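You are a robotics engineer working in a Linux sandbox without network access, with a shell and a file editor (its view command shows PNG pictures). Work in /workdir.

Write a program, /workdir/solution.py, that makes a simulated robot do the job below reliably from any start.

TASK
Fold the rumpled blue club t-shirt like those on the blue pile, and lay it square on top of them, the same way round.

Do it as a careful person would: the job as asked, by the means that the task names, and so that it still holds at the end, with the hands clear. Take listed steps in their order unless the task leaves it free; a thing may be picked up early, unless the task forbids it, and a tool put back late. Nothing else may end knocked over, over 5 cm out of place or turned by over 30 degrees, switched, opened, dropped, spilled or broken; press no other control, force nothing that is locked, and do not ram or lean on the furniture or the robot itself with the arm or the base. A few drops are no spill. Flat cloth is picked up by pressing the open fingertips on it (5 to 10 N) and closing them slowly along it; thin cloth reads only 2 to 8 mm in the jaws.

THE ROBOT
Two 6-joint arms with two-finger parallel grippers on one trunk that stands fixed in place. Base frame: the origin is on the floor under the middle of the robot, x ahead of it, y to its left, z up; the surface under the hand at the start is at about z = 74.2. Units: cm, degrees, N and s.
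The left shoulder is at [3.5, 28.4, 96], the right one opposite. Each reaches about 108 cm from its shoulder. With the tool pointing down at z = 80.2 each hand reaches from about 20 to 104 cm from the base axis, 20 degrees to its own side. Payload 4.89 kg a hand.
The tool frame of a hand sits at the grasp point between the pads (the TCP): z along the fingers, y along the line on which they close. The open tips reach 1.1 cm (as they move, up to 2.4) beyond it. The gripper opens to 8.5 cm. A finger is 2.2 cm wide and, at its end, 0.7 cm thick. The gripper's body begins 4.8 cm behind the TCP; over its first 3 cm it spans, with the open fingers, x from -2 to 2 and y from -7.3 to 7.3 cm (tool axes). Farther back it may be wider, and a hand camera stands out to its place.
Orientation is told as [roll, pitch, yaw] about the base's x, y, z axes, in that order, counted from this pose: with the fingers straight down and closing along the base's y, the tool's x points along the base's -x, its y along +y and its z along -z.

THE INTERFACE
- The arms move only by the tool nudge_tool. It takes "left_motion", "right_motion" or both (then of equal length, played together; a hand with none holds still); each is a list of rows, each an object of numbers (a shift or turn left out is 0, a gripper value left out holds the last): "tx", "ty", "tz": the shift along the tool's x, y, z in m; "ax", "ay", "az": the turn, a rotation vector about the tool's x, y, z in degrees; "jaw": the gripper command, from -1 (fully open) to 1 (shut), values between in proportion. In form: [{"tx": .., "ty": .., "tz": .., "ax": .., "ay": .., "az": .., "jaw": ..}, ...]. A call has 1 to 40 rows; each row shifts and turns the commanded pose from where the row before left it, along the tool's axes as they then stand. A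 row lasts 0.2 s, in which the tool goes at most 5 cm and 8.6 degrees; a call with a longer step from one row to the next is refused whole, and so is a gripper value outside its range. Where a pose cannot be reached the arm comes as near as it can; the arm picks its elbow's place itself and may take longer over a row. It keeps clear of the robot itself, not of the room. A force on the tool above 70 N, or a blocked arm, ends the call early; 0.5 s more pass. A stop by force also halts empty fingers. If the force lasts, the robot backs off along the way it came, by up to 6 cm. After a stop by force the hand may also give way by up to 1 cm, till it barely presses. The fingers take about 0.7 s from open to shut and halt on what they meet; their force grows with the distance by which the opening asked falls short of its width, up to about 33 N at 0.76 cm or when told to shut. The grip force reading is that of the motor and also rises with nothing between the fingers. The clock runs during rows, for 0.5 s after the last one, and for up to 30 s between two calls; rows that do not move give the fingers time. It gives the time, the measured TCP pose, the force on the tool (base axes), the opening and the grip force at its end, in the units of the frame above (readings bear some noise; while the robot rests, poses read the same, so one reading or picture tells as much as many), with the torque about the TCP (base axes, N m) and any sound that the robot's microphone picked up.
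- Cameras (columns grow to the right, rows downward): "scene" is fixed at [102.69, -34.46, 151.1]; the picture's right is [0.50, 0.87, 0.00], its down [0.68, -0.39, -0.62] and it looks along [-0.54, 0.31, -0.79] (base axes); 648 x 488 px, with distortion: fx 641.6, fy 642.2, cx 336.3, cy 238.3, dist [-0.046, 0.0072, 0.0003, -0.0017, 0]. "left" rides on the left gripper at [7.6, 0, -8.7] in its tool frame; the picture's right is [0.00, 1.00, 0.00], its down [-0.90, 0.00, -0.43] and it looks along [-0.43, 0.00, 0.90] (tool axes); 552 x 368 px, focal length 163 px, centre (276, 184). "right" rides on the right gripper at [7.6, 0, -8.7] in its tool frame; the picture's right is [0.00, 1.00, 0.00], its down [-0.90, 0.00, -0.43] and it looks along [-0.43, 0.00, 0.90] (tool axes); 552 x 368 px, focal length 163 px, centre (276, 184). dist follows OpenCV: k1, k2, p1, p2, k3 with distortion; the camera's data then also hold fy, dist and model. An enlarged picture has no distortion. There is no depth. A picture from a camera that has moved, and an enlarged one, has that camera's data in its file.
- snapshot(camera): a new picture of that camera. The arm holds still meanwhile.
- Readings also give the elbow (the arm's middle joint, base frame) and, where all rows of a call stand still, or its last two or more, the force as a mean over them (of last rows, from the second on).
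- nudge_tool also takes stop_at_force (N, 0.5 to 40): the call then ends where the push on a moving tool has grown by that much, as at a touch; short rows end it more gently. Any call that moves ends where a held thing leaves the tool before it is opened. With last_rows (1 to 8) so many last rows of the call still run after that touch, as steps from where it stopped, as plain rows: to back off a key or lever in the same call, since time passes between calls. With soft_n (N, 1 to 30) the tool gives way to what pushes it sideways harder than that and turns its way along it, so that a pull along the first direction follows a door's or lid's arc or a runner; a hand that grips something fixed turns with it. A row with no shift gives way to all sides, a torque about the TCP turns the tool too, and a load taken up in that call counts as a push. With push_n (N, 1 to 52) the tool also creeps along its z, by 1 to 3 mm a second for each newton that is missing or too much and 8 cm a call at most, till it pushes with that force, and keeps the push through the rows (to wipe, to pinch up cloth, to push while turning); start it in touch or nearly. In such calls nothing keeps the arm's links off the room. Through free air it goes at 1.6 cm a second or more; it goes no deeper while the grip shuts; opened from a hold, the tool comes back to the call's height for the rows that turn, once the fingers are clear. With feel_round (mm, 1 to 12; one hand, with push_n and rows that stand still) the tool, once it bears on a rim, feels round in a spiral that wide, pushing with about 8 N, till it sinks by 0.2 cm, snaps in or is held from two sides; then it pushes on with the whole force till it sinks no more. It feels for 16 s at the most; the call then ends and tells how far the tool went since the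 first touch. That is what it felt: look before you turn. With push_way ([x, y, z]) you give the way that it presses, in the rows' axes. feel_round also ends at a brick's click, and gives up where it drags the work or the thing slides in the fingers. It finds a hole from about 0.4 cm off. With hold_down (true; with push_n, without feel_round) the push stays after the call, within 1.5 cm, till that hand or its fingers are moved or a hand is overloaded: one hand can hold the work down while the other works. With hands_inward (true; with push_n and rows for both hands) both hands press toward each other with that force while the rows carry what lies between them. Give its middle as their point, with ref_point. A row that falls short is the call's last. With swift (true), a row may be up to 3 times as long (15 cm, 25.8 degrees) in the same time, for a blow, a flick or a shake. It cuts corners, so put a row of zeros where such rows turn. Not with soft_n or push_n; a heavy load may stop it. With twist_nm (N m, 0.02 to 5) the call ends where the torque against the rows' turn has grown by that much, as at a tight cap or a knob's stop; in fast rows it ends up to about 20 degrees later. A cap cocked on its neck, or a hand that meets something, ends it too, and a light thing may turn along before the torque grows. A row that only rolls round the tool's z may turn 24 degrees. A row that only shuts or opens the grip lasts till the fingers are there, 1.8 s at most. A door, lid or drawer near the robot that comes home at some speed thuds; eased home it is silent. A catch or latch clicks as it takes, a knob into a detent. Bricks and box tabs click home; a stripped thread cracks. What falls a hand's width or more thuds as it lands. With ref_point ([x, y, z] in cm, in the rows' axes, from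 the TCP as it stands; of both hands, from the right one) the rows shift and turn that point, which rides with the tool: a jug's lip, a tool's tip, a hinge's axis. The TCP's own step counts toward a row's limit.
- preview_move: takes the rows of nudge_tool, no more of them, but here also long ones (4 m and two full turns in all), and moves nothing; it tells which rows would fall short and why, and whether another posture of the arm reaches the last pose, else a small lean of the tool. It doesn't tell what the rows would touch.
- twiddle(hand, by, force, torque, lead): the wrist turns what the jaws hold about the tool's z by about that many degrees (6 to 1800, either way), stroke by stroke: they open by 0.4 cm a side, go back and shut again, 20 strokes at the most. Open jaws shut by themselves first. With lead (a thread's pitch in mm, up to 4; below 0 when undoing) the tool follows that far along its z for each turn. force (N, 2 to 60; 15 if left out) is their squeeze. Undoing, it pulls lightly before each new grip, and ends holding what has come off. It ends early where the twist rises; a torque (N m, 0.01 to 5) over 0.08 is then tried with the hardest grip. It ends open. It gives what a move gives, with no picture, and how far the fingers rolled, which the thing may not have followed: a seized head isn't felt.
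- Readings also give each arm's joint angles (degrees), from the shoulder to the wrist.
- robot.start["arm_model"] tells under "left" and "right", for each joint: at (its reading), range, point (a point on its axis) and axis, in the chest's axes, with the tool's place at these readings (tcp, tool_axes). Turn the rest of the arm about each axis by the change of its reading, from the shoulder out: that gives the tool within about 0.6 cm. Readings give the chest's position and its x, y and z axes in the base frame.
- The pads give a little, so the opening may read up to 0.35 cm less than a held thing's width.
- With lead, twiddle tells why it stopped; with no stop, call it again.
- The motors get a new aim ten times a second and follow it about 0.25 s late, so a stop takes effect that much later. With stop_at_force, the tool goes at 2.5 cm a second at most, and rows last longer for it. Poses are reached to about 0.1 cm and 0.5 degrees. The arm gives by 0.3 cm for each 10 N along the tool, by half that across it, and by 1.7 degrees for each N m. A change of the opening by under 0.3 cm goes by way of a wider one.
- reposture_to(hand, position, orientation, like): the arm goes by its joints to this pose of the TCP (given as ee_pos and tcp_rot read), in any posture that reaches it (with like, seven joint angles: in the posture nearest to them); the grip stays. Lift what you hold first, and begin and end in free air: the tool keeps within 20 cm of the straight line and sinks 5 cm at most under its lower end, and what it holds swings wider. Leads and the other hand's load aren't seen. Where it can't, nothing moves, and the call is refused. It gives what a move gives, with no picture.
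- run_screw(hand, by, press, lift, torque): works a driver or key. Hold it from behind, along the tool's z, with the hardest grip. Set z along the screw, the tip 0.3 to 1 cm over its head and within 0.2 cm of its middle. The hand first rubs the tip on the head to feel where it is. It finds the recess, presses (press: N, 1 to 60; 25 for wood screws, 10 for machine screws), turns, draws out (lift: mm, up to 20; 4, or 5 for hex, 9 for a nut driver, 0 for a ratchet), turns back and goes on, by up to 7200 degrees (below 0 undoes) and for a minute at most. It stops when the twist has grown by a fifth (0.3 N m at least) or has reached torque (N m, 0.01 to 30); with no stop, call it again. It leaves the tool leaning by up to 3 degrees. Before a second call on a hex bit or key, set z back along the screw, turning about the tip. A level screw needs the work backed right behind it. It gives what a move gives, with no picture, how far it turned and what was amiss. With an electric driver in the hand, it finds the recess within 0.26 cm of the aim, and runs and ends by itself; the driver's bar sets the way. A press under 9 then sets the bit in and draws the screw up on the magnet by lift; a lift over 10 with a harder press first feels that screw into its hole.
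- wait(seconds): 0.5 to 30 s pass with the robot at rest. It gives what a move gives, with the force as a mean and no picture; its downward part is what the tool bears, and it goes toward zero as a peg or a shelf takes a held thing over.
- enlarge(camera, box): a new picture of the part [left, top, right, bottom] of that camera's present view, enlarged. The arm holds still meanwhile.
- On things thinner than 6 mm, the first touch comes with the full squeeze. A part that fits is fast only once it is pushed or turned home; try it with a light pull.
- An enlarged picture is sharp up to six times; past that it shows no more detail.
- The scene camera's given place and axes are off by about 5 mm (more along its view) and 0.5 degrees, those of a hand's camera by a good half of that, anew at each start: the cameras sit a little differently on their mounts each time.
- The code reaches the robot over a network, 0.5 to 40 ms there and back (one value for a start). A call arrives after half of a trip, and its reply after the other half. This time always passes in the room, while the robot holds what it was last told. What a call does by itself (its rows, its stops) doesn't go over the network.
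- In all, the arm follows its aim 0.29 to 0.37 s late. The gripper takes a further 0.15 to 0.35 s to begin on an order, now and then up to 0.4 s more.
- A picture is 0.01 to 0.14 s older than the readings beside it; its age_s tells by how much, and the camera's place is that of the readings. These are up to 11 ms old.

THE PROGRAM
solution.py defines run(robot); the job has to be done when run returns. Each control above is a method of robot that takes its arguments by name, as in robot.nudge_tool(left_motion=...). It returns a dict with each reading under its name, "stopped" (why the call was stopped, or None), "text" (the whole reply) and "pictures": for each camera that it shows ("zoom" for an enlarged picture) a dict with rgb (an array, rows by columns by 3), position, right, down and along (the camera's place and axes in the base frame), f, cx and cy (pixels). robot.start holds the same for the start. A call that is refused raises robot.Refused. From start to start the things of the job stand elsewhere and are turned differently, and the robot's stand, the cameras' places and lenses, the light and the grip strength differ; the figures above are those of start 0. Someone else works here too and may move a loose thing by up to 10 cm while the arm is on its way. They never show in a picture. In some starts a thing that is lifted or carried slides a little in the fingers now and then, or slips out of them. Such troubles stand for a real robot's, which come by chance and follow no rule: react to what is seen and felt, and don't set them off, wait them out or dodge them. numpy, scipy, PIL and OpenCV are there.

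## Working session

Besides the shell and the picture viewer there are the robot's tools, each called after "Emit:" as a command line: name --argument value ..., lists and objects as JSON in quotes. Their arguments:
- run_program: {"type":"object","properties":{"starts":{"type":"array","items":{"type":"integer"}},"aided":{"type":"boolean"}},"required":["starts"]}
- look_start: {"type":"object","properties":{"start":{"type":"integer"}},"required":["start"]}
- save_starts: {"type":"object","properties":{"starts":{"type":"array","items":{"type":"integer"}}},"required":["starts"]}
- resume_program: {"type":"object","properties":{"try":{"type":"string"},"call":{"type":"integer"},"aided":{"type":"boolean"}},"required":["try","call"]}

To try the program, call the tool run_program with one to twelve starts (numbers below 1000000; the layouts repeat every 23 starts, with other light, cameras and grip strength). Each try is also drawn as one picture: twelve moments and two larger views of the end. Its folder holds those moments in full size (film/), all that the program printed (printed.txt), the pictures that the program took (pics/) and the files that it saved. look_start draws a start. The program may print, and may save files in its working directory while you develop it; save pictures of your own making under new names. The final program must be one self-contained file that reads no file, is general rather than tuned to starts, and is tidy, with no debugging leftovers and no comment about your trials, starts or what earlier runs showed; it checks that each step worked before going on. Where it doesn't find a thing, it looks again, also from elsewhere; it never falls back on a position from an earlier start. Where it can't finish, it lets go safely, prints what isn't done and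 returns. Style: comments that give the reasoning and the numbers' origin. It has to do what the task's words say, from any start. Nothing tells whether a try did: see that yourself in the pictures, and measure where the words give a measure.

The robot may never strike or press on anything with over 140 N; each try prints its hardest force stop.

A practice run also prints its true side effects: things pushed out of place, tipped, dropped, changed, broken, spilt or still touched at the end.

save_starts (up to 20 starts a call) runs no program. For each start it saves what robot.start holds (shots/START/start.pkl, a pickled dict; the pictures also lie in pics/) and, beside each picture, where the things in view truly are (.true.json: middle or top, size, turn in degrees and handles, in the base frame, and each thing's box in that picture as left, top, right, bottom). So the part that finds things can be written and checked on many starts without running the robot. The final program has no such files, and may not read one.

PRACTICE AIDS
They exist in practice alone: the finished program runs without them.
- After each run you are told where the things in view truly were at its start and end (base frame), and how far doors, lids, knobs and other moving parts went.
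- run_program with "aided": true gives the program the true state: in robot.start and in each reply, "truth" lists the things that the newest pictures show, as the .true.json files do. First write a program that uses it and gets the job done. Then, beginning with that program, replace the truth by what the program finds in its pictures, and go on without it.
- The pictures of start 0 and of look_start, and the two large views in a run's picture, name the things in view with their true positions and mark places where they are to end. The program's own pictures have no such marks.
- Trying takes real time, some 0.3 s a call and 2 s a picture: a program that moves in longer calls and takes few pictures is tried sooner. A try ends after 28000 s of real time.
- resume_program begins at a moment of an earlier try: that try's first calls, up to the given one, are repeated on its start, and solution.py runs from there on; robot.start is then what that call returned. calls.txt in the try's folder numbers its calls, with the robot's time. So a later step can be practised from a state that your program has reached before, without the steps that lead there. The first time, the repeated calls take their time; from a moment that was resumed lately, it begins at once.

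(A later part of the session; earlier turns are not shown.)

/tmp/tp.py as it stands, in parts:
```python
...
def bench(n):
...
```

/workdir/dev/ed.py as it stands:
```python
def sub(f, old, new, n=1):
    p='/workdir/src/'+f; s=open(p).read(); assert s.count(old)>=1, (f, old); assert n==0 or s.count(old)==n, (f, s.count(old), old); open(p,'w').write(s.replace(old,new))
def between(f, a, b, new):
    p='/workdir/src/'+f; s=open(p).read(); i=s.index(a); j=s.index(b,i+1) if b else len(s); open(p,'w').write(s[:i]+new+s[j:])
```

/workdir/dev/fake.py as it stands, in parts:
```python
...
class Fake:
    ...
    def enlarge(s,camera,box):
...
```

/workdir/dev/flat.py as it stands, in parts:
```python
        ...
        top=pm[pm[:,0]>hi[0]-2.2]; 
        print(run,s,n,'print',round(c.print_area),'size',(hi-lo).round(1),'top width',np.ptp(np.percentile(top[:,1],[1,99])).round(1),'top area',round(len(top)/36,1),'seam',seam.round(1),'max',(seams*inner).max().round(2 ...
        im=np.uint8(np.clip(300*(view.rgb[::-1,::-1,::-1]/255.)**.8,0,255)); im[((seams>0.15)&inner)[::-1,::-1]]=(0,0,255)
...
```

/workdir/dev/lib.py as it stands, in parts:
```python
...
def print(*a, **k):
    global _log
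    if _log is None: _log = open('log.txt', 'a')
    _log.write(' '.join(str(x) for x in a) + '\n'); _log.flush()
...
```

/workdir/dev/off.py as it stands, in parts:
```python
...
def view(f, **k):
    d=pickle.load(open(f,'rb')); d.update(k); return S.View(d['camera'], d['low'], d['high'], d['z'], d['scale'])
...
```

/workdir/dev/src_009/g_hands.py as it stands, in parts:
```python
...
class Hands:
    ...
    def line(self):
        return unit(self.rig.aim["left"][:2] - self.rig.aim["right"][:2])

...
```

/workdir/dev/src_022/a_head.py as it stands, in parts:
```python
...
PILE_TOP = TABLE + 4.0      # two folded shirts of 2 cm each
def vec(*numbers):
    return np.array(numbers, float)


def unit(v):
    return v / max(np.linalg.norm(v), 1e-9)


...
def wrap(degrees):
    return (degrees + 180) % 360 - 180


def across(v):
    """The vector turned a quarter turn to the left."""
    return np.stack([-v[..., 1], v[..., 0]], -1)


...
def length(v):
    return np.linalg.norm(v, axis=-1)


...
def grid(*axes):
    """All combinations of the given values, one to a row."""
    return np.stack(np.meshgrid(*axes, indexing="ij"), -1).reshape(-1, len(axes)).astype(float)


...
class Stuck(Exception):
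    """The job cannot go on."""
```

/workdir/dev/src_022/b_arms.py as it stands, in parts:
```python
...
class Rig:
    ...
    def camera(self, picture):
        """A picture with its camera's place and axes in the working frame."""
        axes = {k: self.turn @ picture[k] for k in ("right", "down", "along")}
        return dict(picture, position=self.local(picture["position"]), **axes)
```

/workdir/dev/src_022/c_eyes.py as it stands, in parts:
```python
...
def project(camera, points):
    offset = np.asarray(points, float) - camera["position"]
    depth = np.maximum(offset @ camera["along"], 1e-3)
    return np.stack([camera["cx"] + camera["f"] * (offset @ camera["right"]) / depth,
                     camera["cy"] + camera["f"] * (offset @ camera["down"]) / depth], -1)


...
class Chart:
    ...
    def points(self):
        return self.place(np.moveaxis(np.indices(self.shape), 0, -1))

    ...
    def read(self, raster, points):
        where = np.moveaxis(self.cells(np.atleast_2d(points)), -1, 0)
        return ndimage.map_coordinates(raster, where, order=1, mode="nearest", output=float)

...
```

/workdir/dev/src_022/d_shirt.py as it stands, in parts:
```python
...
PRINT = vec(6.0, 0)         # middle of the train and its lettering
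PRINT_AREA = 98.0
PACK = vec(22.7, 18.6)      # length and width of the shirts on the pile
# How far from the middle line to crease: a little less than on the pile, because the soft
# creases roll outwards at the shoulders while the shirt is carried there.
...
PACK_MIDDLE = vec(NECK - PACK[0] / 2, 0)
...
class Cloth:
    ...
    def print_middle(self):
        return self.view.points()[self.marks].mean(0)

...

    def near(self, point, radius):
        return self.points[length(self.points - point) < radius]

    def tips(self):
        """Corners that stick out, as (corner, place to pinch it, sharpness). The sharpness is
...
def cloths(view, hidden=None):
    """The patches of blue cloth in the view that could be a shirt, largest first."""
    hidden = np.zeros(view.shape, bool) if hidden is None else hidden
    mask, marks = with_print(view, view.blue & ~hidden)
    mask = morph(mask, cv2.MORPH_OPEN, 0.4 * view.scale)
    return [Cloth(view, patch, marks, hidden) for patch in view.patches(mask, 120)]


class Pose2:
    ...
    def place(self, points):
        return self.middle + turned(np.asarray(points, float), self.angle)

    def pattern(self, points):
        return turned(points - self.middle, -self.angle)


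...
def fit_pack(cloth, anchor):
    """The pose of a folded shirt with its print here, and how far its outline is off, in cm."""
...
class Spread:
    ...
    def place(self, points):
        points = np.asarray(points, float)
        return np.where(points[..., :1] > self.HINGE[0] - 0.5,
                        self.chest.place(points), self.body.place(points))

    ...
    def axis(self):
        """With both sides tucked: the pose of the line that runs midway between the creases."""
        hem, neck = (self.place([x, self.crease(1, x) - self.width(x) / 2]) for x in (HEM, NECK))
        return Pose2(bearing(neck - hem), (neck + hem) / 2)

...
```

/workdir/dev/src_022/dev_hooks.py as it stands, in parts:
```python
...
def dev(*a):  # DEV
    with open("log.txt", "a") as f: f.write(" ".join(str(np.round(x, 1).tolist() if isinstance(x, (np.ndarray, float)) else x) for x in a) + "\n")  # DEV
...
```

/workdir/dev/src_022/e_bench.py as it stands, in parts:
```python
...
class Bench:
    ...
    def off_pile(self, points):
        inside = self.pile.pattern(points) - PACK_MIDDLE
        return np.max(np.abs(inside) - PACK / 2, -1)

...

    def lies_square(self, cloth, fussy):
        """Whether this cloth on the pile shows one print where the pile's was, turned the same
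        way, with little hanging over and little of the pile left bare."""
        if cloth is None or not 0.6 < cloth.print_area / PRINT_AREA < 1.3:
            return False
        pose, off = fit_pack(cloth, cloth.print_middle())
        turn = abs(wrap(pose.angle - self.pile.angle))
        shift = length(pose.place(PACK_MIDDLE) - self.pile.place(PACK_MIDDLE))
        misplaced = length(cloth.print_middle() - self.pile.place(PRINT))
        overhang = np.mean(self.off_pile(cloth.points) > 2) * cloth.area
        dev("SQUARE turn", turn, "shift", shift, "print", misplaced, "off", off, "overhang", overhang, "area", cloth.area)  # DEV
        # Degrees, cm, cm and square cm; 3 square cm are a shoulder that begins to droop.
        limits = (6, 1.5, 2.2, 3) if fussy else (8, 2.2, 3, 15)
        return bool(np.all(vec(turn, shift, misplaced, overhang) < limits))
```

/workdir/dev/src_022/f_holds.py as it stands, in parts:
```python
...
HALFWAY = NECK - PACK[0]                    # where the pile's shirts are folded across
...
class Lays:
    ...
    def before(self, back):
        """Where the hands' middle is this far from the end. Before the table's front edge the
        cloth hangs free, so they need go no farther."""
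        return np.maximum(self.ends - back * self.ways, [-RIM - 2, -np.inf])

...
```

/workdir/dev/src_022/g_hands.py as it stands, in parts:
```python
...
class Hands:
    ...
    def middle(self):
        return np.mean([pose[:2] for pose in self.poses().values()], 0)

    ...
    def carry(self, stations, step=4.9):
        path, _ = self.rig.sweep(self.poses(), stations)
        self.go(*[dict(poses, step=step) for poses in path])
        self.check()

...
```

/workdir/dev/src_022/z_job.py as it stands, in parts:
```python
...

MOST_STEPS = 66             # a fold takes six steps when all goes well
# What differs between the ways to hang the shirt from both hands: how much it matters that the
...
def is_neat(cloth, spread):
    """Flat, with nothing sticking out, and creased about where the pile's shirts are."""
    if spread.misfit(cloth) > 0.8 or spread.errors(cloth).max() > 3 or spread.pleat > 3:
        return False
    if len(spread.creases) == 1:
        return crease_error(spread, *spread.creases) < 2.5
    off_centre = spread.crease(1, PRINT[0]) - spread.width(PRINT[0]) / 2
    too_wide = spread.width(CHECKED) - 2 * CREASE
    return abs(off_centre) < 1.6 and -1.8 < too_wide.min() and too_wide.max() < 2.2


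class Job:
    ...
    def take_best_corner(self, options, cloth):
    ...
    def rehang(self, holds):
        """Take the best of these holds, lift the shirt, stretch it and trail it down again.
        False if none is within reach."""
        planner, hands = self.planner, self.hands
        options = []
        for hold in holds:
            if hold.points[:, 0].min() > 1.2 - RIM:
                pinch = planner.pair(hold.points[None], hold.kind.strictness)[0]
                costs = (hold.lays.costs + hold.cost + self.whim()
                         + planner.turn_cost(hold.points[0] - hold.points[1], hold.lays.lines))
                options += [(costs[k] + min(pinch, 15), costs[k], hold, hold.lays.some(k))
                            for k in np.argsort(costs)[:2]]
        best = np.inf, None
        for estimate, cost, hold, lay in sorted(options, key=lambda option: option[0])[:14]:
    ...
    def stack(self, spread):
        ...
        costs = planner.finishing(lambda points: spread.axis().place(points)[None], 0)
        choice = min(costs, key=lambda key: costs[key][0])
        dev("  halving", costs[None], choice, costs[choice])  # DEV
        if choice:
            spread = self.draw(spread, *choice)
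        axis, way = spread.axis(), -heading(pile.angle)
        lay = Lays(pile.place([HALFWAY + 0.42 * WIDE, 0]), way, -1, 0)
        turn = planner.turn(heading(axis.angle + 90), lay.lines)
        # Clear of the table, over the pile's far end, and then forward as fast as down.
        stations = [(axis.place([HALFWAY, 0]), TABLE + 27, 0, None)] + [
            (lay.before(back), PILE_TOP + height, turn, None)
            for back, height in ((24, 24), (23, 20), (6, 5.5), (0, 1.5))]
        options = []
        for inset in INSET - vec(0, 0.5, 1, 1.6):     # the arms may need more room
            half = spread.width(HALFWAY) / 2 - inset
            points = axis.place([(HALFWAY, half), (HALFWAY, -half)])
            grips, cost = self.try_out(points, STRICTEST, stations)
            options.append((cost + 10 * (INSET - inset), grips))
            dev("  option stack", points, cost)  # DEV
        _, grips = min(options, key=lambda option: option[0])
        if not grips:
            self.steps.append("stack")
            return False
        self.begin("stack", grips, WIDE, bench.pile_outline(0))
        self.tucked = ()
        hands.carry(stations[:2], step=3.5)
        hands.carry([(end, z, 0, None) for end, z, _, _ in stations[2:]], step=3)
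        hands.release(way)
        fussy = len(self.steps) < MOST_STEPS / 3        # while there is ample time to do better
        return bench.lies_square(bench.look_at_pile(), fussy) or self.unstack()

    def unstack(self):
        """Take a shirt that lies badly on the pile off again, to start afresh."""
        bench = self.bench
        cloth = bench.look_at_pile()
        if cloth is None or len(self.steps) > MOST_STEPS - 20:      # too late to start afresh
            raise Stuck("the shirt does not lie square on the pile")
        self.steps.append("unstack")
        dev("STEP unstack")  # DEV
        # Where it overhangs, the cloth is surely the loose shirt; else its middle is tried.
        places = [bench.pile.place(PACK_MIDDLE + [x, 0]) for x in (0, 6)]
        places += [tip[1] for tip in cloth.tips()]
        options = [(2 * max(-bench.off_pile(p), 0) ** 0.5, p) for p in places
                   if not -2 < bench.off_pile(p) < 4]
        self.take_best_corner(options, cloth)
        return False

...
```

```bash
cd /workdir; cat > dev/tucks2.py <<'E'
import sys; sys.path.insert(0,'/workdir/dev')
from off import *
num=lambda x:[float(v) for v in re.findall(r'-?\d+\.?\d*',x)]
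R=[]
for run in sys.argv[1:]:
  for d in sorted(glob.glob(f'runs/{run}_start*'),key=lambda d:int(d.split('start')[1])):
    L=open(d+'/log.txt').read().split('\n'); st=None; s=int(d.split('start')[1])
    for i,l in enumerate(L):
        if l.startswith('STATE'): st=l
        if l.startswith('STEP tuck'):
            G=np.array([num(x) for x in re.findall(r'\[.*?\]',l)])
            af=next((m for m in L[i:] if m.startswith('STATE')),'')
            cs=[num(c) for c in re.findall(r'\[.*?\]',af)]; pre=num(re.findall(r'\[.*?\]',st)[0])
            if len(cs)<2: continue
            v=view(f'{d}/v{int(st.split()[1]):02d}.pkl'); c=max(S.cloths(v),key=lambda c:c.area)
            # side from the print's position relative to the pinch line
            mid=G[:,:2].mean(0); pm=c.print_middle(); line=S.unit(G[0,:2]-G[1,:2]); line*=np.sign(line@(pm-mid))
            second=int(np.sign(S.across(line)@(mid-pm)))
            at=lambda c,x=6: c[1]+(c[0]-c[1])*(x+22)/44
            first_after,second_after=(cs[1],cs[0]) if second==1 else (cs[0],cs[1])
            r=[at(pre),at(first_after),at(second_after),abs(S.across(line)@(mid-pm)),G[:,0].min(),at(first_after,18)+at(second_after,18),at(first_after,-18)+at(second_after,-18)]
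            R.append(r); print(run,s,np.round(r,1),'neat' in af)
R=np.array(R); print(R.mean(0).round(2),R.std(0).round(2)); print('off',((R[:,1]-R[:,2])/2).mean(),((R[:,1]-R[:,2])/2).std())
E
python3 dev/tucks2.py 020 021 022
```

```text
020 52 [ 9.1  9.8  8.4  8.2 10.8 18.3 17.8] True
020 63 [ 8.3  8.8  9.5  9.   3.4 18.1 18.6] True
020 68 [ 7.9  9.   8.8  6.5 19.  17.9 17.5] True
020 69 [ 8.3  9.2  8.5  8.1  3.9 17.8 17.6] True
020 70 [ 9.1  9.3  8.5  8.3 12.  18.  17.4] True
020 71 [ 7.7  8.9  8.9  8.8  6.7 18.  17.6] True
020 72 [ 9.1  7.5 10.3 18.   8.2 18.  17.6] True
020 74 [ 7.8  9.3  8.6 19.5  5.4 17.9 17.8] True
020 83 [ 8.5  9.4  8.7  8.8  5.6 18.2 17.9] True
020 101 [ 8.4  9.   8.3  8.6  5.9 17.3 17.3] True
020 105 [ 7.8  8.1  8.9  9.2  1.9 16.7 17.4] True
021 207 [ 8.2 10.2  6.6  7.6  7.3 17.1 16. ] False
021 207 [ 9.4  9.7  8.3  8.6 13.  17.9 18.2] True
021 208 [ 8.6  8.8  9.2  9.5  6.2 17.9 18.3] True
021 209 [ 8.7  9.5  7.5  7.8  5.4 16.7 17.4] True
021 210 [ 8.4  8.6  9.1  8.7  2.5 18.2 16.7] True
021 211 [ 7.9  8.6  9.   8.2  5.1 17.6 17.6] True
021 212 [ 8.5  8.2  9.3  8.4  4.8 17.3 17.9] True
021 213 [ 9.1  9.6  8.4  8.6 12.7 17.6 18.9] True
021 214 [ 8.4  9.4  8.5  8.5 13.2 18.3 17.1] True
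021 215 [ 7.6  8.7  9.1 17.8  6.5 17.7 18.1] True
021 216 [ 6.7  7.3  9.3  9.4  8.6 16.6 16.7] True
021 217 [ 7.8  8.8  8.8  8.4  9.  17.8 17.3] True
021 218 [ 7.8  7.4  9.8  9.4  7.8 17.1 17.5] True
022 219 [ 9.1  8.1  9.7  5.2 11.9 18.  17.3] True
022 220 [ 7.8  8.   9.4  9.4  2.1 17.3 17.5] True
022 221 [ 9.   9.9  8.1  7.7 10.3 17.6 18.8] True
022 222 [ 7.4  8.5  9.5  9.5  6.4 18.2 17.7] True
022 222 [ 8.7 11.3  6.5  6.8  6.9 18.2 16.8] False
022 222 [ 8.2  8.6  7.4  8.4  5.9 16.6 14.8] False
022 222 [ 8.9  9.1  6.9  8.   4.4 17.  14.2] False
022 222 [ 8.9 10.3  7.1  7.6  7.  17.6 16.9] False
022 222 [ 8.8  9.9  7.7  7.7  6.9 17.6 17.4] True
022 223 [ 9.5  9.4  7.7  8.  25.4 17.5 16.3] True
022 224 [ 8.8  9.7  8.7  8.   3.8 18.8 17.8] True
022 225 [ 9.1  7.8  9.7  7.1 10.7 17.6 17.2] True
022 226 [ 8.7  9.3  8.8  8.4  1.8 18.4 17.6] True
022 227 [ 7.8  8.5  8.7  8.3  9.7 17.1 17.3] True
022 228 [ 8.7  9.5  8.8  8.2 11.3 18.4 18.2] True
022 229 [ 9.4 10.5  7.5  7.7  2.5 18.  17.9] True
022 229 [ 8.4  9.1  8.3  8.4  4.8 17.6 17. ] True
022 232 [ 7.6  8.2  9.3  8.4  4.3 17.4 17.7] True
022 232 [ 8.5  9.5  8.3  8.   5.8 17.7 18. ] True
[ 8.44  9.03  8.56  8.95  7.6  17.69 17.41] [0.61 0.83 0.86 2.73 4.54 0.51 0.87]
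off 0.2369978858350951 0.8023920258163978
```

```bash
cd /workdir; cat > dev/t.py <<'E'
import sys; sys.path.insert(0,'/workdir/dev')
from off import *
R=[]
for d in sorted(glob.glob('runs/02[12]_start*')):
    n=0
    for l in open(d+'/log.txt'):
        if l.startswith('view'): n=int(l.split()[1])
        if l.startswith('pile') and n>=7:
            v=view(f'{d}/v{n:02d}.pkl'); cs=S.cloths(v)
            c=cs[0]
            if 380<c.area<460:
                pose,off=S.fit_pack(c,c.print_middle()); q=pose.pattern(v.points()[c.marks]); hi=np.percentile(q[:,0],99); top=q[q[:,0]>hi-2.2]
                R.append([*q.mean(0),*np.percentile(q[:,1],[1,99]),np.ptp(np.percentile(top[:,1],[1,99])),c.print_area]); break
R=np.array(R); print(len(R),R.mean(0).round(2),R.std(0).round(2))
E
python3 dev/t.py; python3 dev/all.py 022 270 7 224
```

```text
21 [  5.82  -0.13  -7.3    5.91   6.74 109.03] [0.17 0.18 1.7  0.18 4.98 4.22]
```

View /workdir/dev/m.png

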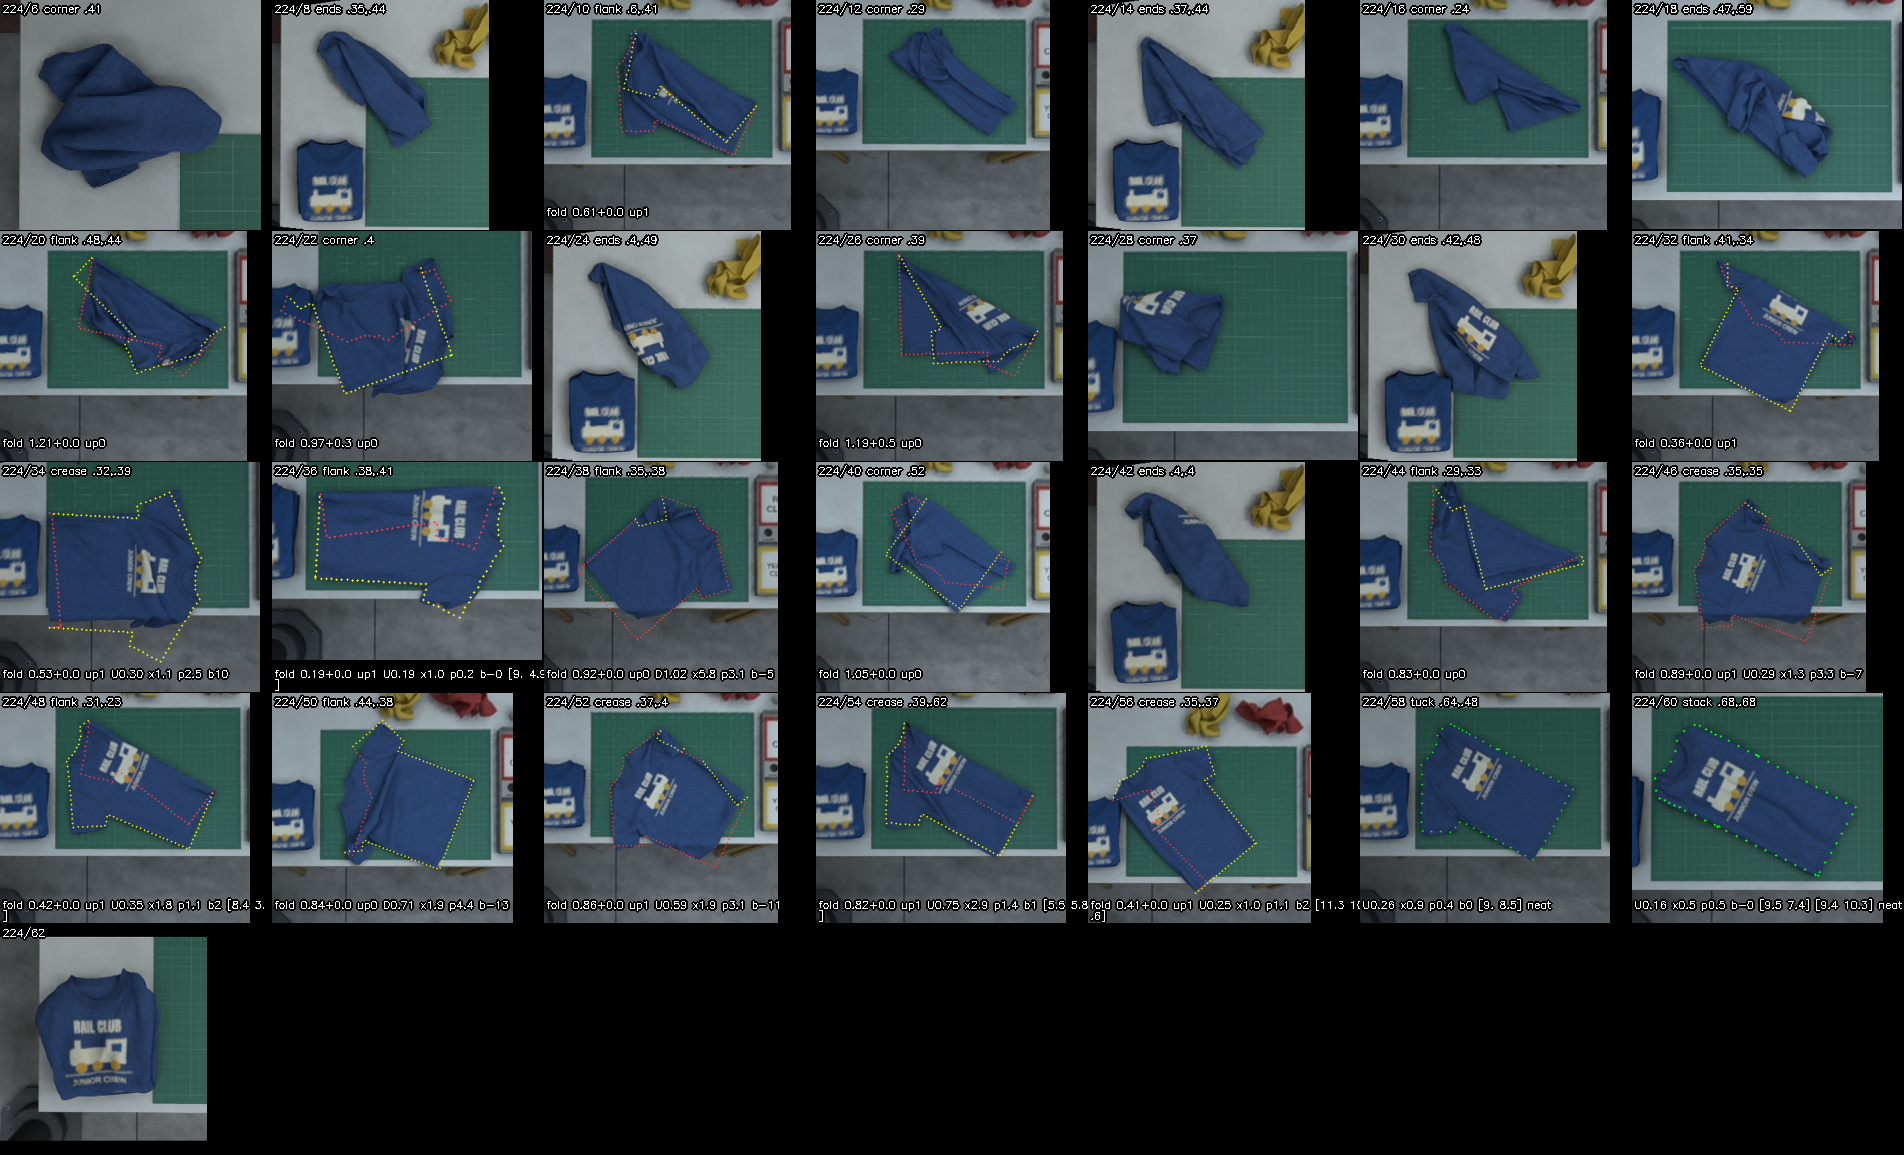

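```bash
cd /workdir; cat dev/ed.py; cat dev/build.py; cat dev/fake.py | head -80
```

```text
def sub(f, old, new, n=1):
    p='/workdir/src/'+f; s=open(p).read(); assert s.count(old)>=1, (f, old); assert n==0 or s.count(old)==n, (f, s.count(old), old); open(p,'w').write(s.replace(old,new))
def between(f, a, b, new):
    p='/workdir/src/'+f; s=open(p).read(); i=s.index(a); j=s.index(b,i+1) if b else len(s); open(p,'w').write(s[:i]+new+s[j:])
# build.py [main.py] [clean] : joins src/*.py into solution.py
import sys, glob, re
main = sys.argv[1] if len(sys.argv) > 1 else 'src/z_job.py'
clean = 'clean' in sys.argv
parts = [f for f in sorted(glob.glob('/workdir/src/[a-y]_*.py'))]
if not clean: parts.insert(1, '/workdir/src/dev_hooks.py')
text = '\n\n'.join(open(f).read().rstrip('\n') + '\n' for f in parts + ['/workdir/' + main])
if clean: text = re.sub(r'\n{4,}', '\n\n\n', ''.join(l for l in text.splitlines(True) if not l.rstrip().endswith('# DEV')))
open('/workdir/solution.py', 'w').write(text)
print(len(text.splitlines()), 'lines')
# offline stand-in: kinematics + ideal cloth.  python3 dev/fake.py starts...
import sys, os, pickle, shutil, importlib.util, traceback, time, json, numpy as np, cv2
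os.chdir('/workdir'); sys.path.insert(0,'/workdir/dev')
from scipy.spatial.transform import Rotation as Rot
import lib, col
HALF=np.array([(20.5,0),(20.9,3),(22,5.3),(18.2,12.3),(12.5,23),(3.8,19.2),(4.6,15.5),(-22,15.5)]); POLY=np.vstack([HALF,HALF[::-1]*[1,-1]])
g=np.stack(np.meshgrid(np.arange(-22,22,.2),np.arange(-23,23,.2)),-1).reshape(-1,2)
P=g[np.array([cv2.pointPolygonTest(np.float32(POLY),tuple(p),False)>0 for p in g])]
INK=((abs(P[:,1])<5.6)&(P[:,0]>.2)&(P[:,0]<8.2))|((abs(P[:,1])<4)&(P[:,0]>11.3)&(P[:,0]<12.5))
ac=lambda v:np.array([-v[1],v[0]]); un=lambda v:v/np.linalg.norm(v)
class Fake:
    class Refused(Exception): pass
    def __init__(s,n):
        s.start=pickle.load(open(f'/workdir/shots/{n%23}/start.pkl','rb')); os.chdir('/workdir'); s.O,s.R,h=col.frame(n%23); s.rng=np.random.default_rng(n)
        s.p={h:np.array(s.start[h+'_ee_pos']) for h in ('left','right')}; s.Q={h:lib.rot(s.start[h+'_tcp_rot']) for h in s.p}
        s.w={h:8.5 for h in s.p}; s.held={}; s.t=0; s.notes=[]; s.trace=[]
        c=np.array(h['centre'][:2]); a=[(22,5.3),(22,-5.3),(12.5,23),(12.5,-23)][n//23%4]
        s.cone(np.array(a),c+s.R@[10,8],un(s.R@[10,8.]),.5); s.mingap=99
    def cone(s,a,end,way,k=1):
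        d=P-a; r=np.linalg.norm(d,axis=1); an=np.arctan2(d[:,1],d[:,0])-np.arctan2(*-a[::-1])
        s.W=end-k*.95*(r-1.5)[:,None]*way+((1.5+r*.19)*np.sin(5*an))[:,None]*ac(way); s.L=r/60; s.F=np.zeros(len(P),bool)
    def tip(s,h): return s.p[h]+2.4*s.Q[h][:,2]
    def reading(s,stopped=None):
        r=dict(time_s=s.t,stopped=stopped,text='')
        for h in s.p: r.update({h+'_ee_pos':s.p[h].round(2),h+'_tcp_rot':Rot.from_matrix(s.Q[h]@lib.R0).as_euler('xyz',degrees=True),h+'_wrist_force':np.array([0,0,6. if s.tip(h)[2]<74.5 else 0]),h+'_grip_width':s.w[h] if s.w[h]>0 else .4*(h in s.held),h+'_grasp_force':0})
        return r
    def note(s,t):
        if t not in s.notes: s.notes.append(t)
    def nudge_tool(s,left_motion=None,right_motion=None,stop_at_force=None,**k):
        M={h:m for h,m in (('left',left_motion),('right',right_motion)) if m}; assert len({len(m) for m in M.values()})==1 and all(len(m)<=40 for m in M.values())
        for i in range(len(list(M.values())[0])):
            s.t+=.2; opened=[]
            for h,m in M.items():
                r=m[i]; t=np.array([r[k] for k in ('tx','ty','tz')])*100; a=np.array([r[k] for k in ('ax','ay','az')])
                assert np.linalg.norm(t)<=5 and np.linalg.norm(a)<=8.6,(t,a)
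                p=s.p[h]+s.Q[h]@t; Q=s.Q[h]@Rot.from_rotvec(a,degrees=True).as_matrix(); q=lib.ik(h,p,Q)
                if q is None or q[6]>81.5 or q[6]<16 or abs(q[5])>175 or not 12<q[4]<168 or not -95<q[1]<112 or not -66<(q[3]+66)%360-66<273: s.note(f'IK {h} t{s.t:.0f} {None if q is None else q.round()}')
                s.p[h],s.Q[h]=p,Q
                if 'jaw' in r:
                    w=(1-r['jaw'])*4.25
                    if w<.01 and s.w[h]>=.01:
                        d=np.linalg.norm(s.W-s.tip(h)[:2],axis=1); n=np.flatnonzero(d<1.2)
                        if len(n): n=n[s.L[n]>s.L[n].max()-.2]; j=n[np.argmin(d[n])]; s.held[h]=(P[j],s.F[j],s.tip(h)); s.trace=[]
                    if w>1 and h in s.held: opened.append(h)
                    s.w[h]=w if w>=.01 else 0
            if s.held: s.trace.append(np.mean([s.tip(h) for h in s.held],0))
            if opened: s.drop()
            import solution as S
            rig=S._rig; rig_r=rig.reading; rig.reading=s.reading(); ps=[rig.measured(h) for h in s.p]; g=rig.gap(*ps)[0]; s.mingap=min(s.mingap,g); rig.reading=rig_r
            if g<1.0: open('log.txt','a').write(f'GAP {g:.1f} t{s.t:.1f} {ps[0].round()} {ps[1].round()}\n')
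            if stop_at_force and len(s.held)==2:
                D=np.linalg.norm(s.held['left'][0]-s.held['right'][0]); v=s.tip('left')-s.tip('right'); e=np.linalg.norm(v)-D-.5
                if e>0: s.p['left']-=un(v)*e/2; s.p['right']+=un(v)*e/2; s.t+=.5; return s.reading('force')
        s.t+=.5; return s.reading()
    def drop(s):
        T=np.array(s.trace); way=un(T[-1,:2]-T[max(0,len(T)-5),:2]+1e-6); H=s.held; s.held={}
        if len(H)==1:
            (a,f,p0),=H.values()
            if T[-1,2]>78.5:
                d=(P[:,0]-a[0]); s.W=T[-1,:2]-(abs(d)-1)[:,None]*way-np.clip(P[:,1],-9.3,9.3)[:,None]*ac(way); s.L=(d>0)*1.; s.F=d>0; s.note(f'STACK {a.round(1)} {f}'); return
            return s.cone(a,T[-1,:2],way)
        (a,f,pa),(b,_,pb)=H['left'],H['right']; l,r=s.tip('left')[:2],s.tip('right')[:2]; e=un(l-r); n=ac(e)*np.sign(ac(e)@way)
        if np.linalg.norm(l-r)<20:
            if T[:,2].max()<74.2+12: s.W=s.W+(l+r-pa[:2]-pb[:2])/2; s.note('DRAW'); return
            d=P[:,0]-(a[0]+b[0])/2; y=np.where(abs(P[:,1])>9.3,np.sign(P[:,1])*18.6-P[:,1],P[:,1]); s.W=(l+r)/2-(abs(d)-1)[:,None]*n+y[:,None]*e; s.F=(d>0)&(abs(P[:,1])<9.3); s.L=s.F*1.; s.note(f'STACK {a.round(1)} {b.round(1)} {f}'); return
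        if T[:,2].max()<74.2+22:
            e0=un((pa-pb)[:2]); n0=ac(e0)*np.sign(ac(e0)@way); d=s.W-(pa+pb)[:2]/2; t=d@n0; s.L=np.where(t>0,-s.L-1,s.L+1); s.F=s.F^(t>0)
            s.W=(l+r)/2+(d@e0)[:,None]*e-(abs(t)+0.5)[:,None]*n; return
        e0=un(a-b); d=P-(a+b)/2; t=d@ac(e0); s.W=(l+r)/2+(d@e0)[:,None]*e-abs(t)[:,None]*n
        s.F=(t>0)==(ac(e)@-n>0); s.L=(s.F==f)*1.
    def snapshot(s,camera): return {}
    def enlarge(s,camera,box):
        assert 0<=box[0]<box[2]<=552 and 0<=box[1]<box[3]<=368,box
        c=lib.hand_cam(s.p[camera],s.Q[camera]); k=min(552/(box[2]-box[0]),368/(box[3]-box[1])); c.update(f=c['f']*k,cx=276-((box[0]+box[2])/2-276)*k,cy=184-((box[1]+box[3])/2-184)*k)
        X,Y=np.meshgrid((np.arange(552)+.5-c['cx'])/c['f'],(np.arange(368)+.5-c['cy'])/c['f']); ray=c['along']+X[...,None]*c['right']+Y[...,None]*c['down']
        hit=lambda z:((c['position']+ray*((z-c['position'][2])/np.minimum(ray[...,2:],-1e-3)))[...,:2]-s.O)@s.R
        u,v=np.moveaxis(hit(74.2),-1,0); im=np.full((368,552,3),90,np.uint8); im[(u>-2.5)&(v<24.6)]=200; im[(u>0)&(u<42.6)&(v<0)&(v>-55.7)]=(70,120,108)
        def paint(W,L,F,ink,z):
            tex=np.zeros((600,700,3),np.uint8); o=np.argsort(L); ij=np.clip(np.int32((W[o]+[20,80])*5),0,[598,698]); lay=np.full((600,700),-9.,np.float32)
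            for lv in np.unique(np.round(L)):
```

```bash
cd /workdir; cat > dev/t.py <<'E'
import sys; sys.path.insert(0,'/workdir/dev')
from ed import *
sub('d_shirt.py','''PRINT_AREA = 98.0
''','''PRINT_AREA = 98.0
HEADLINE = 9.2              # width of the print's top line of lettering
''')
sub('d_shirt.py','''    def near(self, point, radius):
''','''    def headline(self, pose):
        """The width of the print's top 2.2 cm, on a shirt that lies by this pose."""
        ink = pose.pattern(self.view.points()[self.marks])
        x, y = ink[length(ink - ink.mean(0)) < 9].T
        return np.ptp(np.percentile(y[x > np.percentile(x, 99) - 2.2], [1, 99]))

    def near(self, point, radius):
''')
between('e_bench.py','    def lies_square',None,'''    def lies_square(self, cloth, fussy):
        """Whether this cloth on the pile shows one whole print where the pile's was, turned the
        same way, with little hanging over and little of the pile left bare."""
        if cloth is None or not 0.6 < cloth.print_area / PRINT_AREA < 1.3:
            return False
        pose, off = fit_pack(cloth, cloth.print_middle())
        turn = abs(wrap(pose.angle - self.pile.angle))
        shift = length(pose.place(PACK_MIDDLE) - self.pile.place(PACK_MIDDLE))
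        misplaced = length(cloth.print_middle() - self.pile.place(PRINT))
        covered = HEADLINE - cloth.headline(pose)       # by a pleat or a flap on the chest
        overhang = np.mean(self.off_pile(cloth.points) > 2) * cloth.area
        dev("SQUARE turn", turn, "shift", shift, "print", misplaced, "covered", covered, "off", off, "overhang", overhang, "area", cloth.area)  # DEV
        # Degrees, cm, cm, cm and square cm; 4 square cm are a shoulder that begins to droop.
        limits = (6, 1.5, 2.4, 1.2, 4) if fussy else (8, 2.2, 3, 1.3, 12)
        return bool(np.all(vec(turn, shift, misplaced, covered, overhang) < limits))
''')
sub('e_bench.py','pose, off = fit_pack(cloth, cloth.print_middle())\n        turn','pose, _ = fit_pack(cloth, cloth.print_middle())\n        turn')
sub('e_bench.py','"covered", covered, "off", off,','"covered", covered,')
sub('z_job.py','abs(off_centre) < 1.6','abs(off_centre) < 1.8')
sub('z_job.py','MOST_STEPS = 66 ','MOST_STEPS = 72 ')
between('z_job.py','        # Where it overhangs, the cloth','        self.take_best_corner(options, cloth)\n        return False','''        # Where it overhangs far, the cloth is surely the loose shirt; else its chest is taken.
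        # Near the pile's edge a finger would slip down the side and shove the pile.
        options = [(0, point) for _, point, _ in cloth.tips() if bench.off_pile(point) > 4]
        options += [(6 - spot[0] / 3, bench.pile.place(PACK_MIDDLE + spot))
                    for spot in grid([0, 6], [-4, 0, 4])]
''')
between('z_job.py',"        # Clear of the table, over the pile's far end","        options = []\n        for inset",'''        # Up until the halves and their sleeves hang clear of the pile, over to its far end, and
        # then forward as fast as down.
        stations = [(axis.place([HALFWAY, 0]), PILE_TOP + 26, 0, None)] + [
            (lay.before(back), PILE_TOP + height, turn, None)
            for back, height in ((24, 27), (23, 20), (6, 5.5), (0, 1.5))]
''')
sub('z_job.py','''        hands.carry(stations[:2], step=3.5)
''','''        hands.carry(stations[:2], step=3.5)
        dev_scene(self.rig, vec(*hands.middle(), PILE_TOP + 12))  # DEV
''')
open('/workdir/src/dev_hooks.py','a').write('''def dev_scene(rig, point):  # DEV
    p = project(rig.camera(rig.robot.start["pictures"]["scene"]), point); p = np.clip(p, [150, 120], [498, 368])  # DEV
    r = rig.robot.enlarge(camera="scene", box=[int(p[0] - 150), int(p[1] - 120), int(p[0] + 150), int(p[1] + 120)])  # DEV
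    if "pictures" in r: cv2.imwrite(f"hang{_n[0]:02d}.png", r["pictures"]["zoom"]["rgb"][..., ::-1])  # DEV
''')
E
python3 dev/t.py; python3 - <<'E'
p='/workdir/dev/fake.py'; t=open(p).read()
t=t.replace("    def enlarge(s,camera,box):\n","    def enlarge(s,camera,box):\n        if camera=='scene': return {}\n"); open(p,'w').write(t)
p='/workdir/dev/flat.py'; t=open(p).read()
t=t.replace("'top area',round(len(top)/36,1)","'headline',c.headline(pose).round(1)"); open(p,'w').write(t)
E
python3 dev/build.py; python3 dev/flat.py 021 022 | cut -c1-95; (timeout 500 python3 dev/fake.py 2 22 15 > /tmp/f1.txt 2>&1 &  timeout 500 python3 dev/fake.py 0 17 6 > /tmp/f2.txt 2>&1; wait); cat /tmp/f1.txt /tmp/f2.txt | cut -c1-300
```

```text
2016 lines
021 207 33 print 89 size [11.9 10.3] top width 8.9 headline 8.9 seam 1.6 max 0.29 turn 4.1 shif
021 208 30 print 97 size [12.2 11.4] top width 9.3 headline 9.3 seam 0.6 max 0.28 turn 2.1 shif
021 209 24 print 84 size [12.  10.3] top width 8.5 headline 8.5 seam 6.7 max 0.52 turn 0.1 shif
021 210 18 print 92 size [12.1 10.6] top width 8.7 headline 8.7 seam 0.0 max 0.17 turn 0.5 shif
021 211 32 print 94 size [11.5 11. ] top width 9.1 headline 9.1 seam 0.1 max 0.18 turn 0.8 shif
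021 212 20 print 89 size [11.8 10.7] top width 8.7 headline 8.7 seam 0.8 max 0.56 turn 2.3 shif
021 213 28 print 93 size [12.  10.8] top width 9.3 headline 9.3 seam 0.1 max 0.25 turn 1.4 shif
021 214 19 print 91 size [11.4 11.5] top width 9.0 headline 9.0 seam 0.0 max 0.12 turn 1.0 shif
021 215 18 print 98 size [12. 11.] top width 9.3 headline 9.3 seam 0.0 max 0.13 turn 3.4 shift 
021 216 22 print 77 size [11.9  9.5] top width 7.4 headline 7.3 seam 15.1 max 0.7 turn 4.2 shif
021 217 61 print 93 size [11.7 11. ] top width 8.8 headline 8.8 seam 0.2 max 0.18 turn 2.6 shif
021 218 17 print 80 size [11.4 10.4] top width 8.5 headline 8.5 seam 0.9 max 0.3 turn 1.5 shift
022 219 19 print 95 size [11.9 11. ] top width 9.0 headline 9.0 seam 1.4 max 0.24 turn 1.6 shif
022 220 19 print 98 size [11.8 11.3] top width 9.5 headline 9.5 seam 0.0 max 0.14 turn 0.9 shif
022 221 18 print 87 size [11.7 10.3] top width 8.5 headline 8.5 seam 3.5 max 0.36 turn 0.7 shif
022 222 36 print 95 size [12.2 10.8] top width 9.0 headline 9.0 seam 0.3 max 0.18 turn 1.1 shif
022 222 134 print 96 size [11.9 11.5] top width 9.4 headline 9.4 seam 0.9 max 0.33 turn 2.3 shi
022 223 37 print 86 size [12.1 10.4] top width 8.7 headline 8.7 seam 2.8 max 0.35 turn 0.3 shif
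022 224 62 print 85 size [11.5 10.4] top width 8.5 headline 8.5 seam 2.4 max 0.26 turn 2.2 shif
022 225 19 print 96 size [11.8 11.2] top width 9.2 headline 9.2 seam 1.8 max 0.27 turn 0.2 shif
022 226 18 print 97 size [12.1 11.4] top width 9.5 headline 9.5 seam 0.1 max 0.3 turn 0.8 shift
022 227 20 print 82 size [11.2 10.7] top width 8.9 headline 8.9 seam 0.6 max 0.46 turn 4.8 shif
022 228 18 print 89 size [11.9 10.5] top width 8.8 headline 8.8 seam 0.0 max 0.14 turn 3.0 shif
022 229 22 print 84 size [11.7 10.5] top width 8.7 headline 8.7 seam 3.5 max 0.29 turn 4.9 shif
022 229 41 print 86 size [11.3 10.6] top width 8.9 headline 8.9 seam 0.0 max 0.16 turn 1.4 shif
022 232 30 print 80 size [11.6  9.6] top width 7.3 headline 7.3 seam 12.9 max 0.83 turn 5.1 shi
022 232 46 print 86 size [11.7 11.1] top width 7.5 headline 7.5 seam 5.5 max 0.72 turn 0.1 shif
The shirt is not folded and stacked: the shirt does not lie square on the pile
2 1336s cpu40 gap2 corner ends flank crease tuck draw stack unstack corner ends flank crease crease tuck draw stack unstack corner ends flank flank flank crease tuck draw stack unstack corner ends flank flank crease tuck draw stack unstack corner ends flank flank flank flank crease corner ends flank
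The shirt is not folded and stacked: the shirt does not lie square on the pile
22 631s cpu23 gap2 corner ends flank crease flank crease tuck draw stack unstack corner ends flank flank flank flank corner ends MISHAP nothing in the right hand unstack corner MISHAP nothing in the right hand unstack corner MISHAP nothing in the right hand unstack corner MISHAP nothing in the right
The shirt is not folded and stacked: the shirt does not lie square on the pile
15 1418s cpu56 gap1 corner ends flank flank crease tuck stack unstack corner ends flank flank MISHAP nothing in the left hand flank MISHAP nothing in the left hand flank MISHAP nothing in the left hand corner MISHAP nothing in the right hand flank MISHAP nothing in the left hand flank MISHAP nothing
0 689s cpu34 gap2 corner ends flank crease tuck stack unstack corner ends flank flank crease tuck stack unstack corner ends flank crease tuck stack unstack corner ends flank flank crease crease crease tuck stack ['STACK [-1.   2.8] [-0.8 -3. ] True', 'STACK [0.6 3.8] [ 0.4 -3.6] True', 'STACK [-0.6 
The shirt is not folded and stacked: the shirt does not lie square on the pile
17 596s cpu34 gap2 corner ends flank crease tuck draw stack unstack corner ends flank flank MISHAP nothing in the left hand flank MISHAP nothing in the left hand flank MISHAP nothing in the left hand corner ends MISHAP nothing in the left hand ends MISHAP nothing in the left hand corner MISHAP nothi
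6 1352s cpu41 gap2 corner ends flank crease tuck draw stack unstack corner ends flank crease crease tuck draw stack unstack corner ends flank crease crease tuck draw stack unstack corner ends flank crease crease tuck draw stack unstack corner ends flank crease tuck draw stack unstack corner ends fla
```

```bash
cd /workdir; cat > dev/t.py <<'E'
import sys; sys.path.insert(0,'/workdir/dev')
from ed import *
sub('z_job.py','''        self.steps.append("unstack")
''','''        if self.steps[-9:] == ["unstack", "corner", "mishap"] * 3:
            raise Stuck("no loose shirt is to be found, beside the pile or on it")
        self.steps.append("unstack")
''')
E
python3 dev/t.py; sed -i 's/(abs(P\[:,1\])<4)&(P\[:,0\]>11.3)/(abs(P[:,1])<4.8)\&(P[:,0]>11.3)/' dev/fake.py; grep -n "^INK" dev/fake.py; python3 dev/build.py; (timeout 560 python3 dev/fake.py 0 1 2 3 4 5 6 7 8 9 10 > /tmp/f1.txt 2>&1 &  timeout 560 python3 dev/fake.py 11 12 13 14 15 16 17 18 19 20 21 22 > /tmp/f2.txt 2>&1; wait); cat /tmp/f1.txt /tmp/f2.txt | cut -c1-220
```

```text
9:INK=((abs(P[:,1])<5.6)&(P[:,0]>.2)&(P[:,0]<8.2))|((abs(P[:,1])<4.8)&(P[:,0]>11.3)&(P[:,0]<12.5))
2018 lines
0 160s cpu21 gap2 corner ends flank crease tuck stack ['STACK [-1.   2.8] [-0.8 -3. ] True']
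1 157s cpu21 gap2 corner ends flank crease tuck stack ['STACK [-0.8  3.2] [-0.8 -2.4] True']
2 185s cpu12 gap2 corner ends flank crease tuck draw stack ['DRAW', 'STACK [-0.2  3.8] [-0.6 -3.4] True']
3 157s cpu18 gap2 corner ends flank crease tuck stack ['STACK [-0.8  3.2] [-0.8 -2.4] True']
4 186s cpu10 gap2 corner ends flank crease tuck draw stack ['DRAW', 'STACK [-0.4  5. ] [-1.2 -4.2] True']
5 167s cpu29 gap2 corner ends flank crease tuck stack ['STACK [-0.6  2.2] [-0.8 -3.4] True']
6 186s cpu15 gap2 corner ends flank crease tuck draw stack ['DRAW', 'STACK [-0.2  3.4] [-0.6 -3.6] True']
7 163s cpu19 gap2 corner ends flank crease tuck stack ['STACK [-0.8  2.8] [-0.8 -3. ] True']
8 157s cpu19 gap2 corner ends flank crease tuck stack ['STACK [-0.8  3.2] [-0.8 -2.4] True']
9 206s cpu26 gap2 corner ends flank crease tuck crease tuck stack ['STACK [-0.6  3.2] [-1.  -2.2] True']
10 153s cpu25 gap2 corner ends flank crease tuck stack ['STACK [-0.8  3. ] [-0.6 -3. ] True']
11 155s cpu24 gap2 corner ends flank crease tuck stack ['STACK [-0.8  3. ] [-0.6 -3. ] True']
12 155s cpu20 gap2 corner ends flank crease tuck stack ['STACK [-0.8  3.2] [-0.8 -2.2] True']
13 156s cpu31 gap3 corner ends flank crease tuck stack ['STACK [-0.8  3.6] [-0.8 -3.6] True']
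14 189s cpu19 gap2 corner ends flank flank crease tuck stack ['STACK [-1.   2.8] [-0.8 -3.2] True']
15 193s cpu23 gap1 corner ends flank flank crease tuck stack ['STACK [-1.   3.8] [-0.6 -3.4] True']
16 192s cpu21 gap2 corner ends flank flank crease tuck stack ['STACK [-0.8  3. ] [-0.8 -2.8] True']
17 178s cpu23 gap2 corner ends flank crease tuck draw stack ['DRAW', 'STACK [-0.8  2. ] [-0.6 -3.4] True']
18 163s cpu19 gap2 corner ends flank crease tuck stack ['STACK [-0.8  3. ] [-0.8 -3. ] True']
19 163s cpu24 gap2 corner ends flank crease tuck stack ['STACK [-0.8  2.8] [-0.8 -3. ] True']
20 158s cpu18 gap2 corner ends flank crease tuck stack ['STACK [-0.8  3.2] [-0.8 -2.2] True']
21 165s cpu27 gap2 corner ends flank crease tuck stack ['STACK [-0.6  2.4] [-0.8 -3.2] True']
22 238s cpu10 gap2 corner ends flank crease flank crease tuck draw stack ['DRAW', 'STACK [-0.2  4.4] [-1.2 -3.6] True']
```

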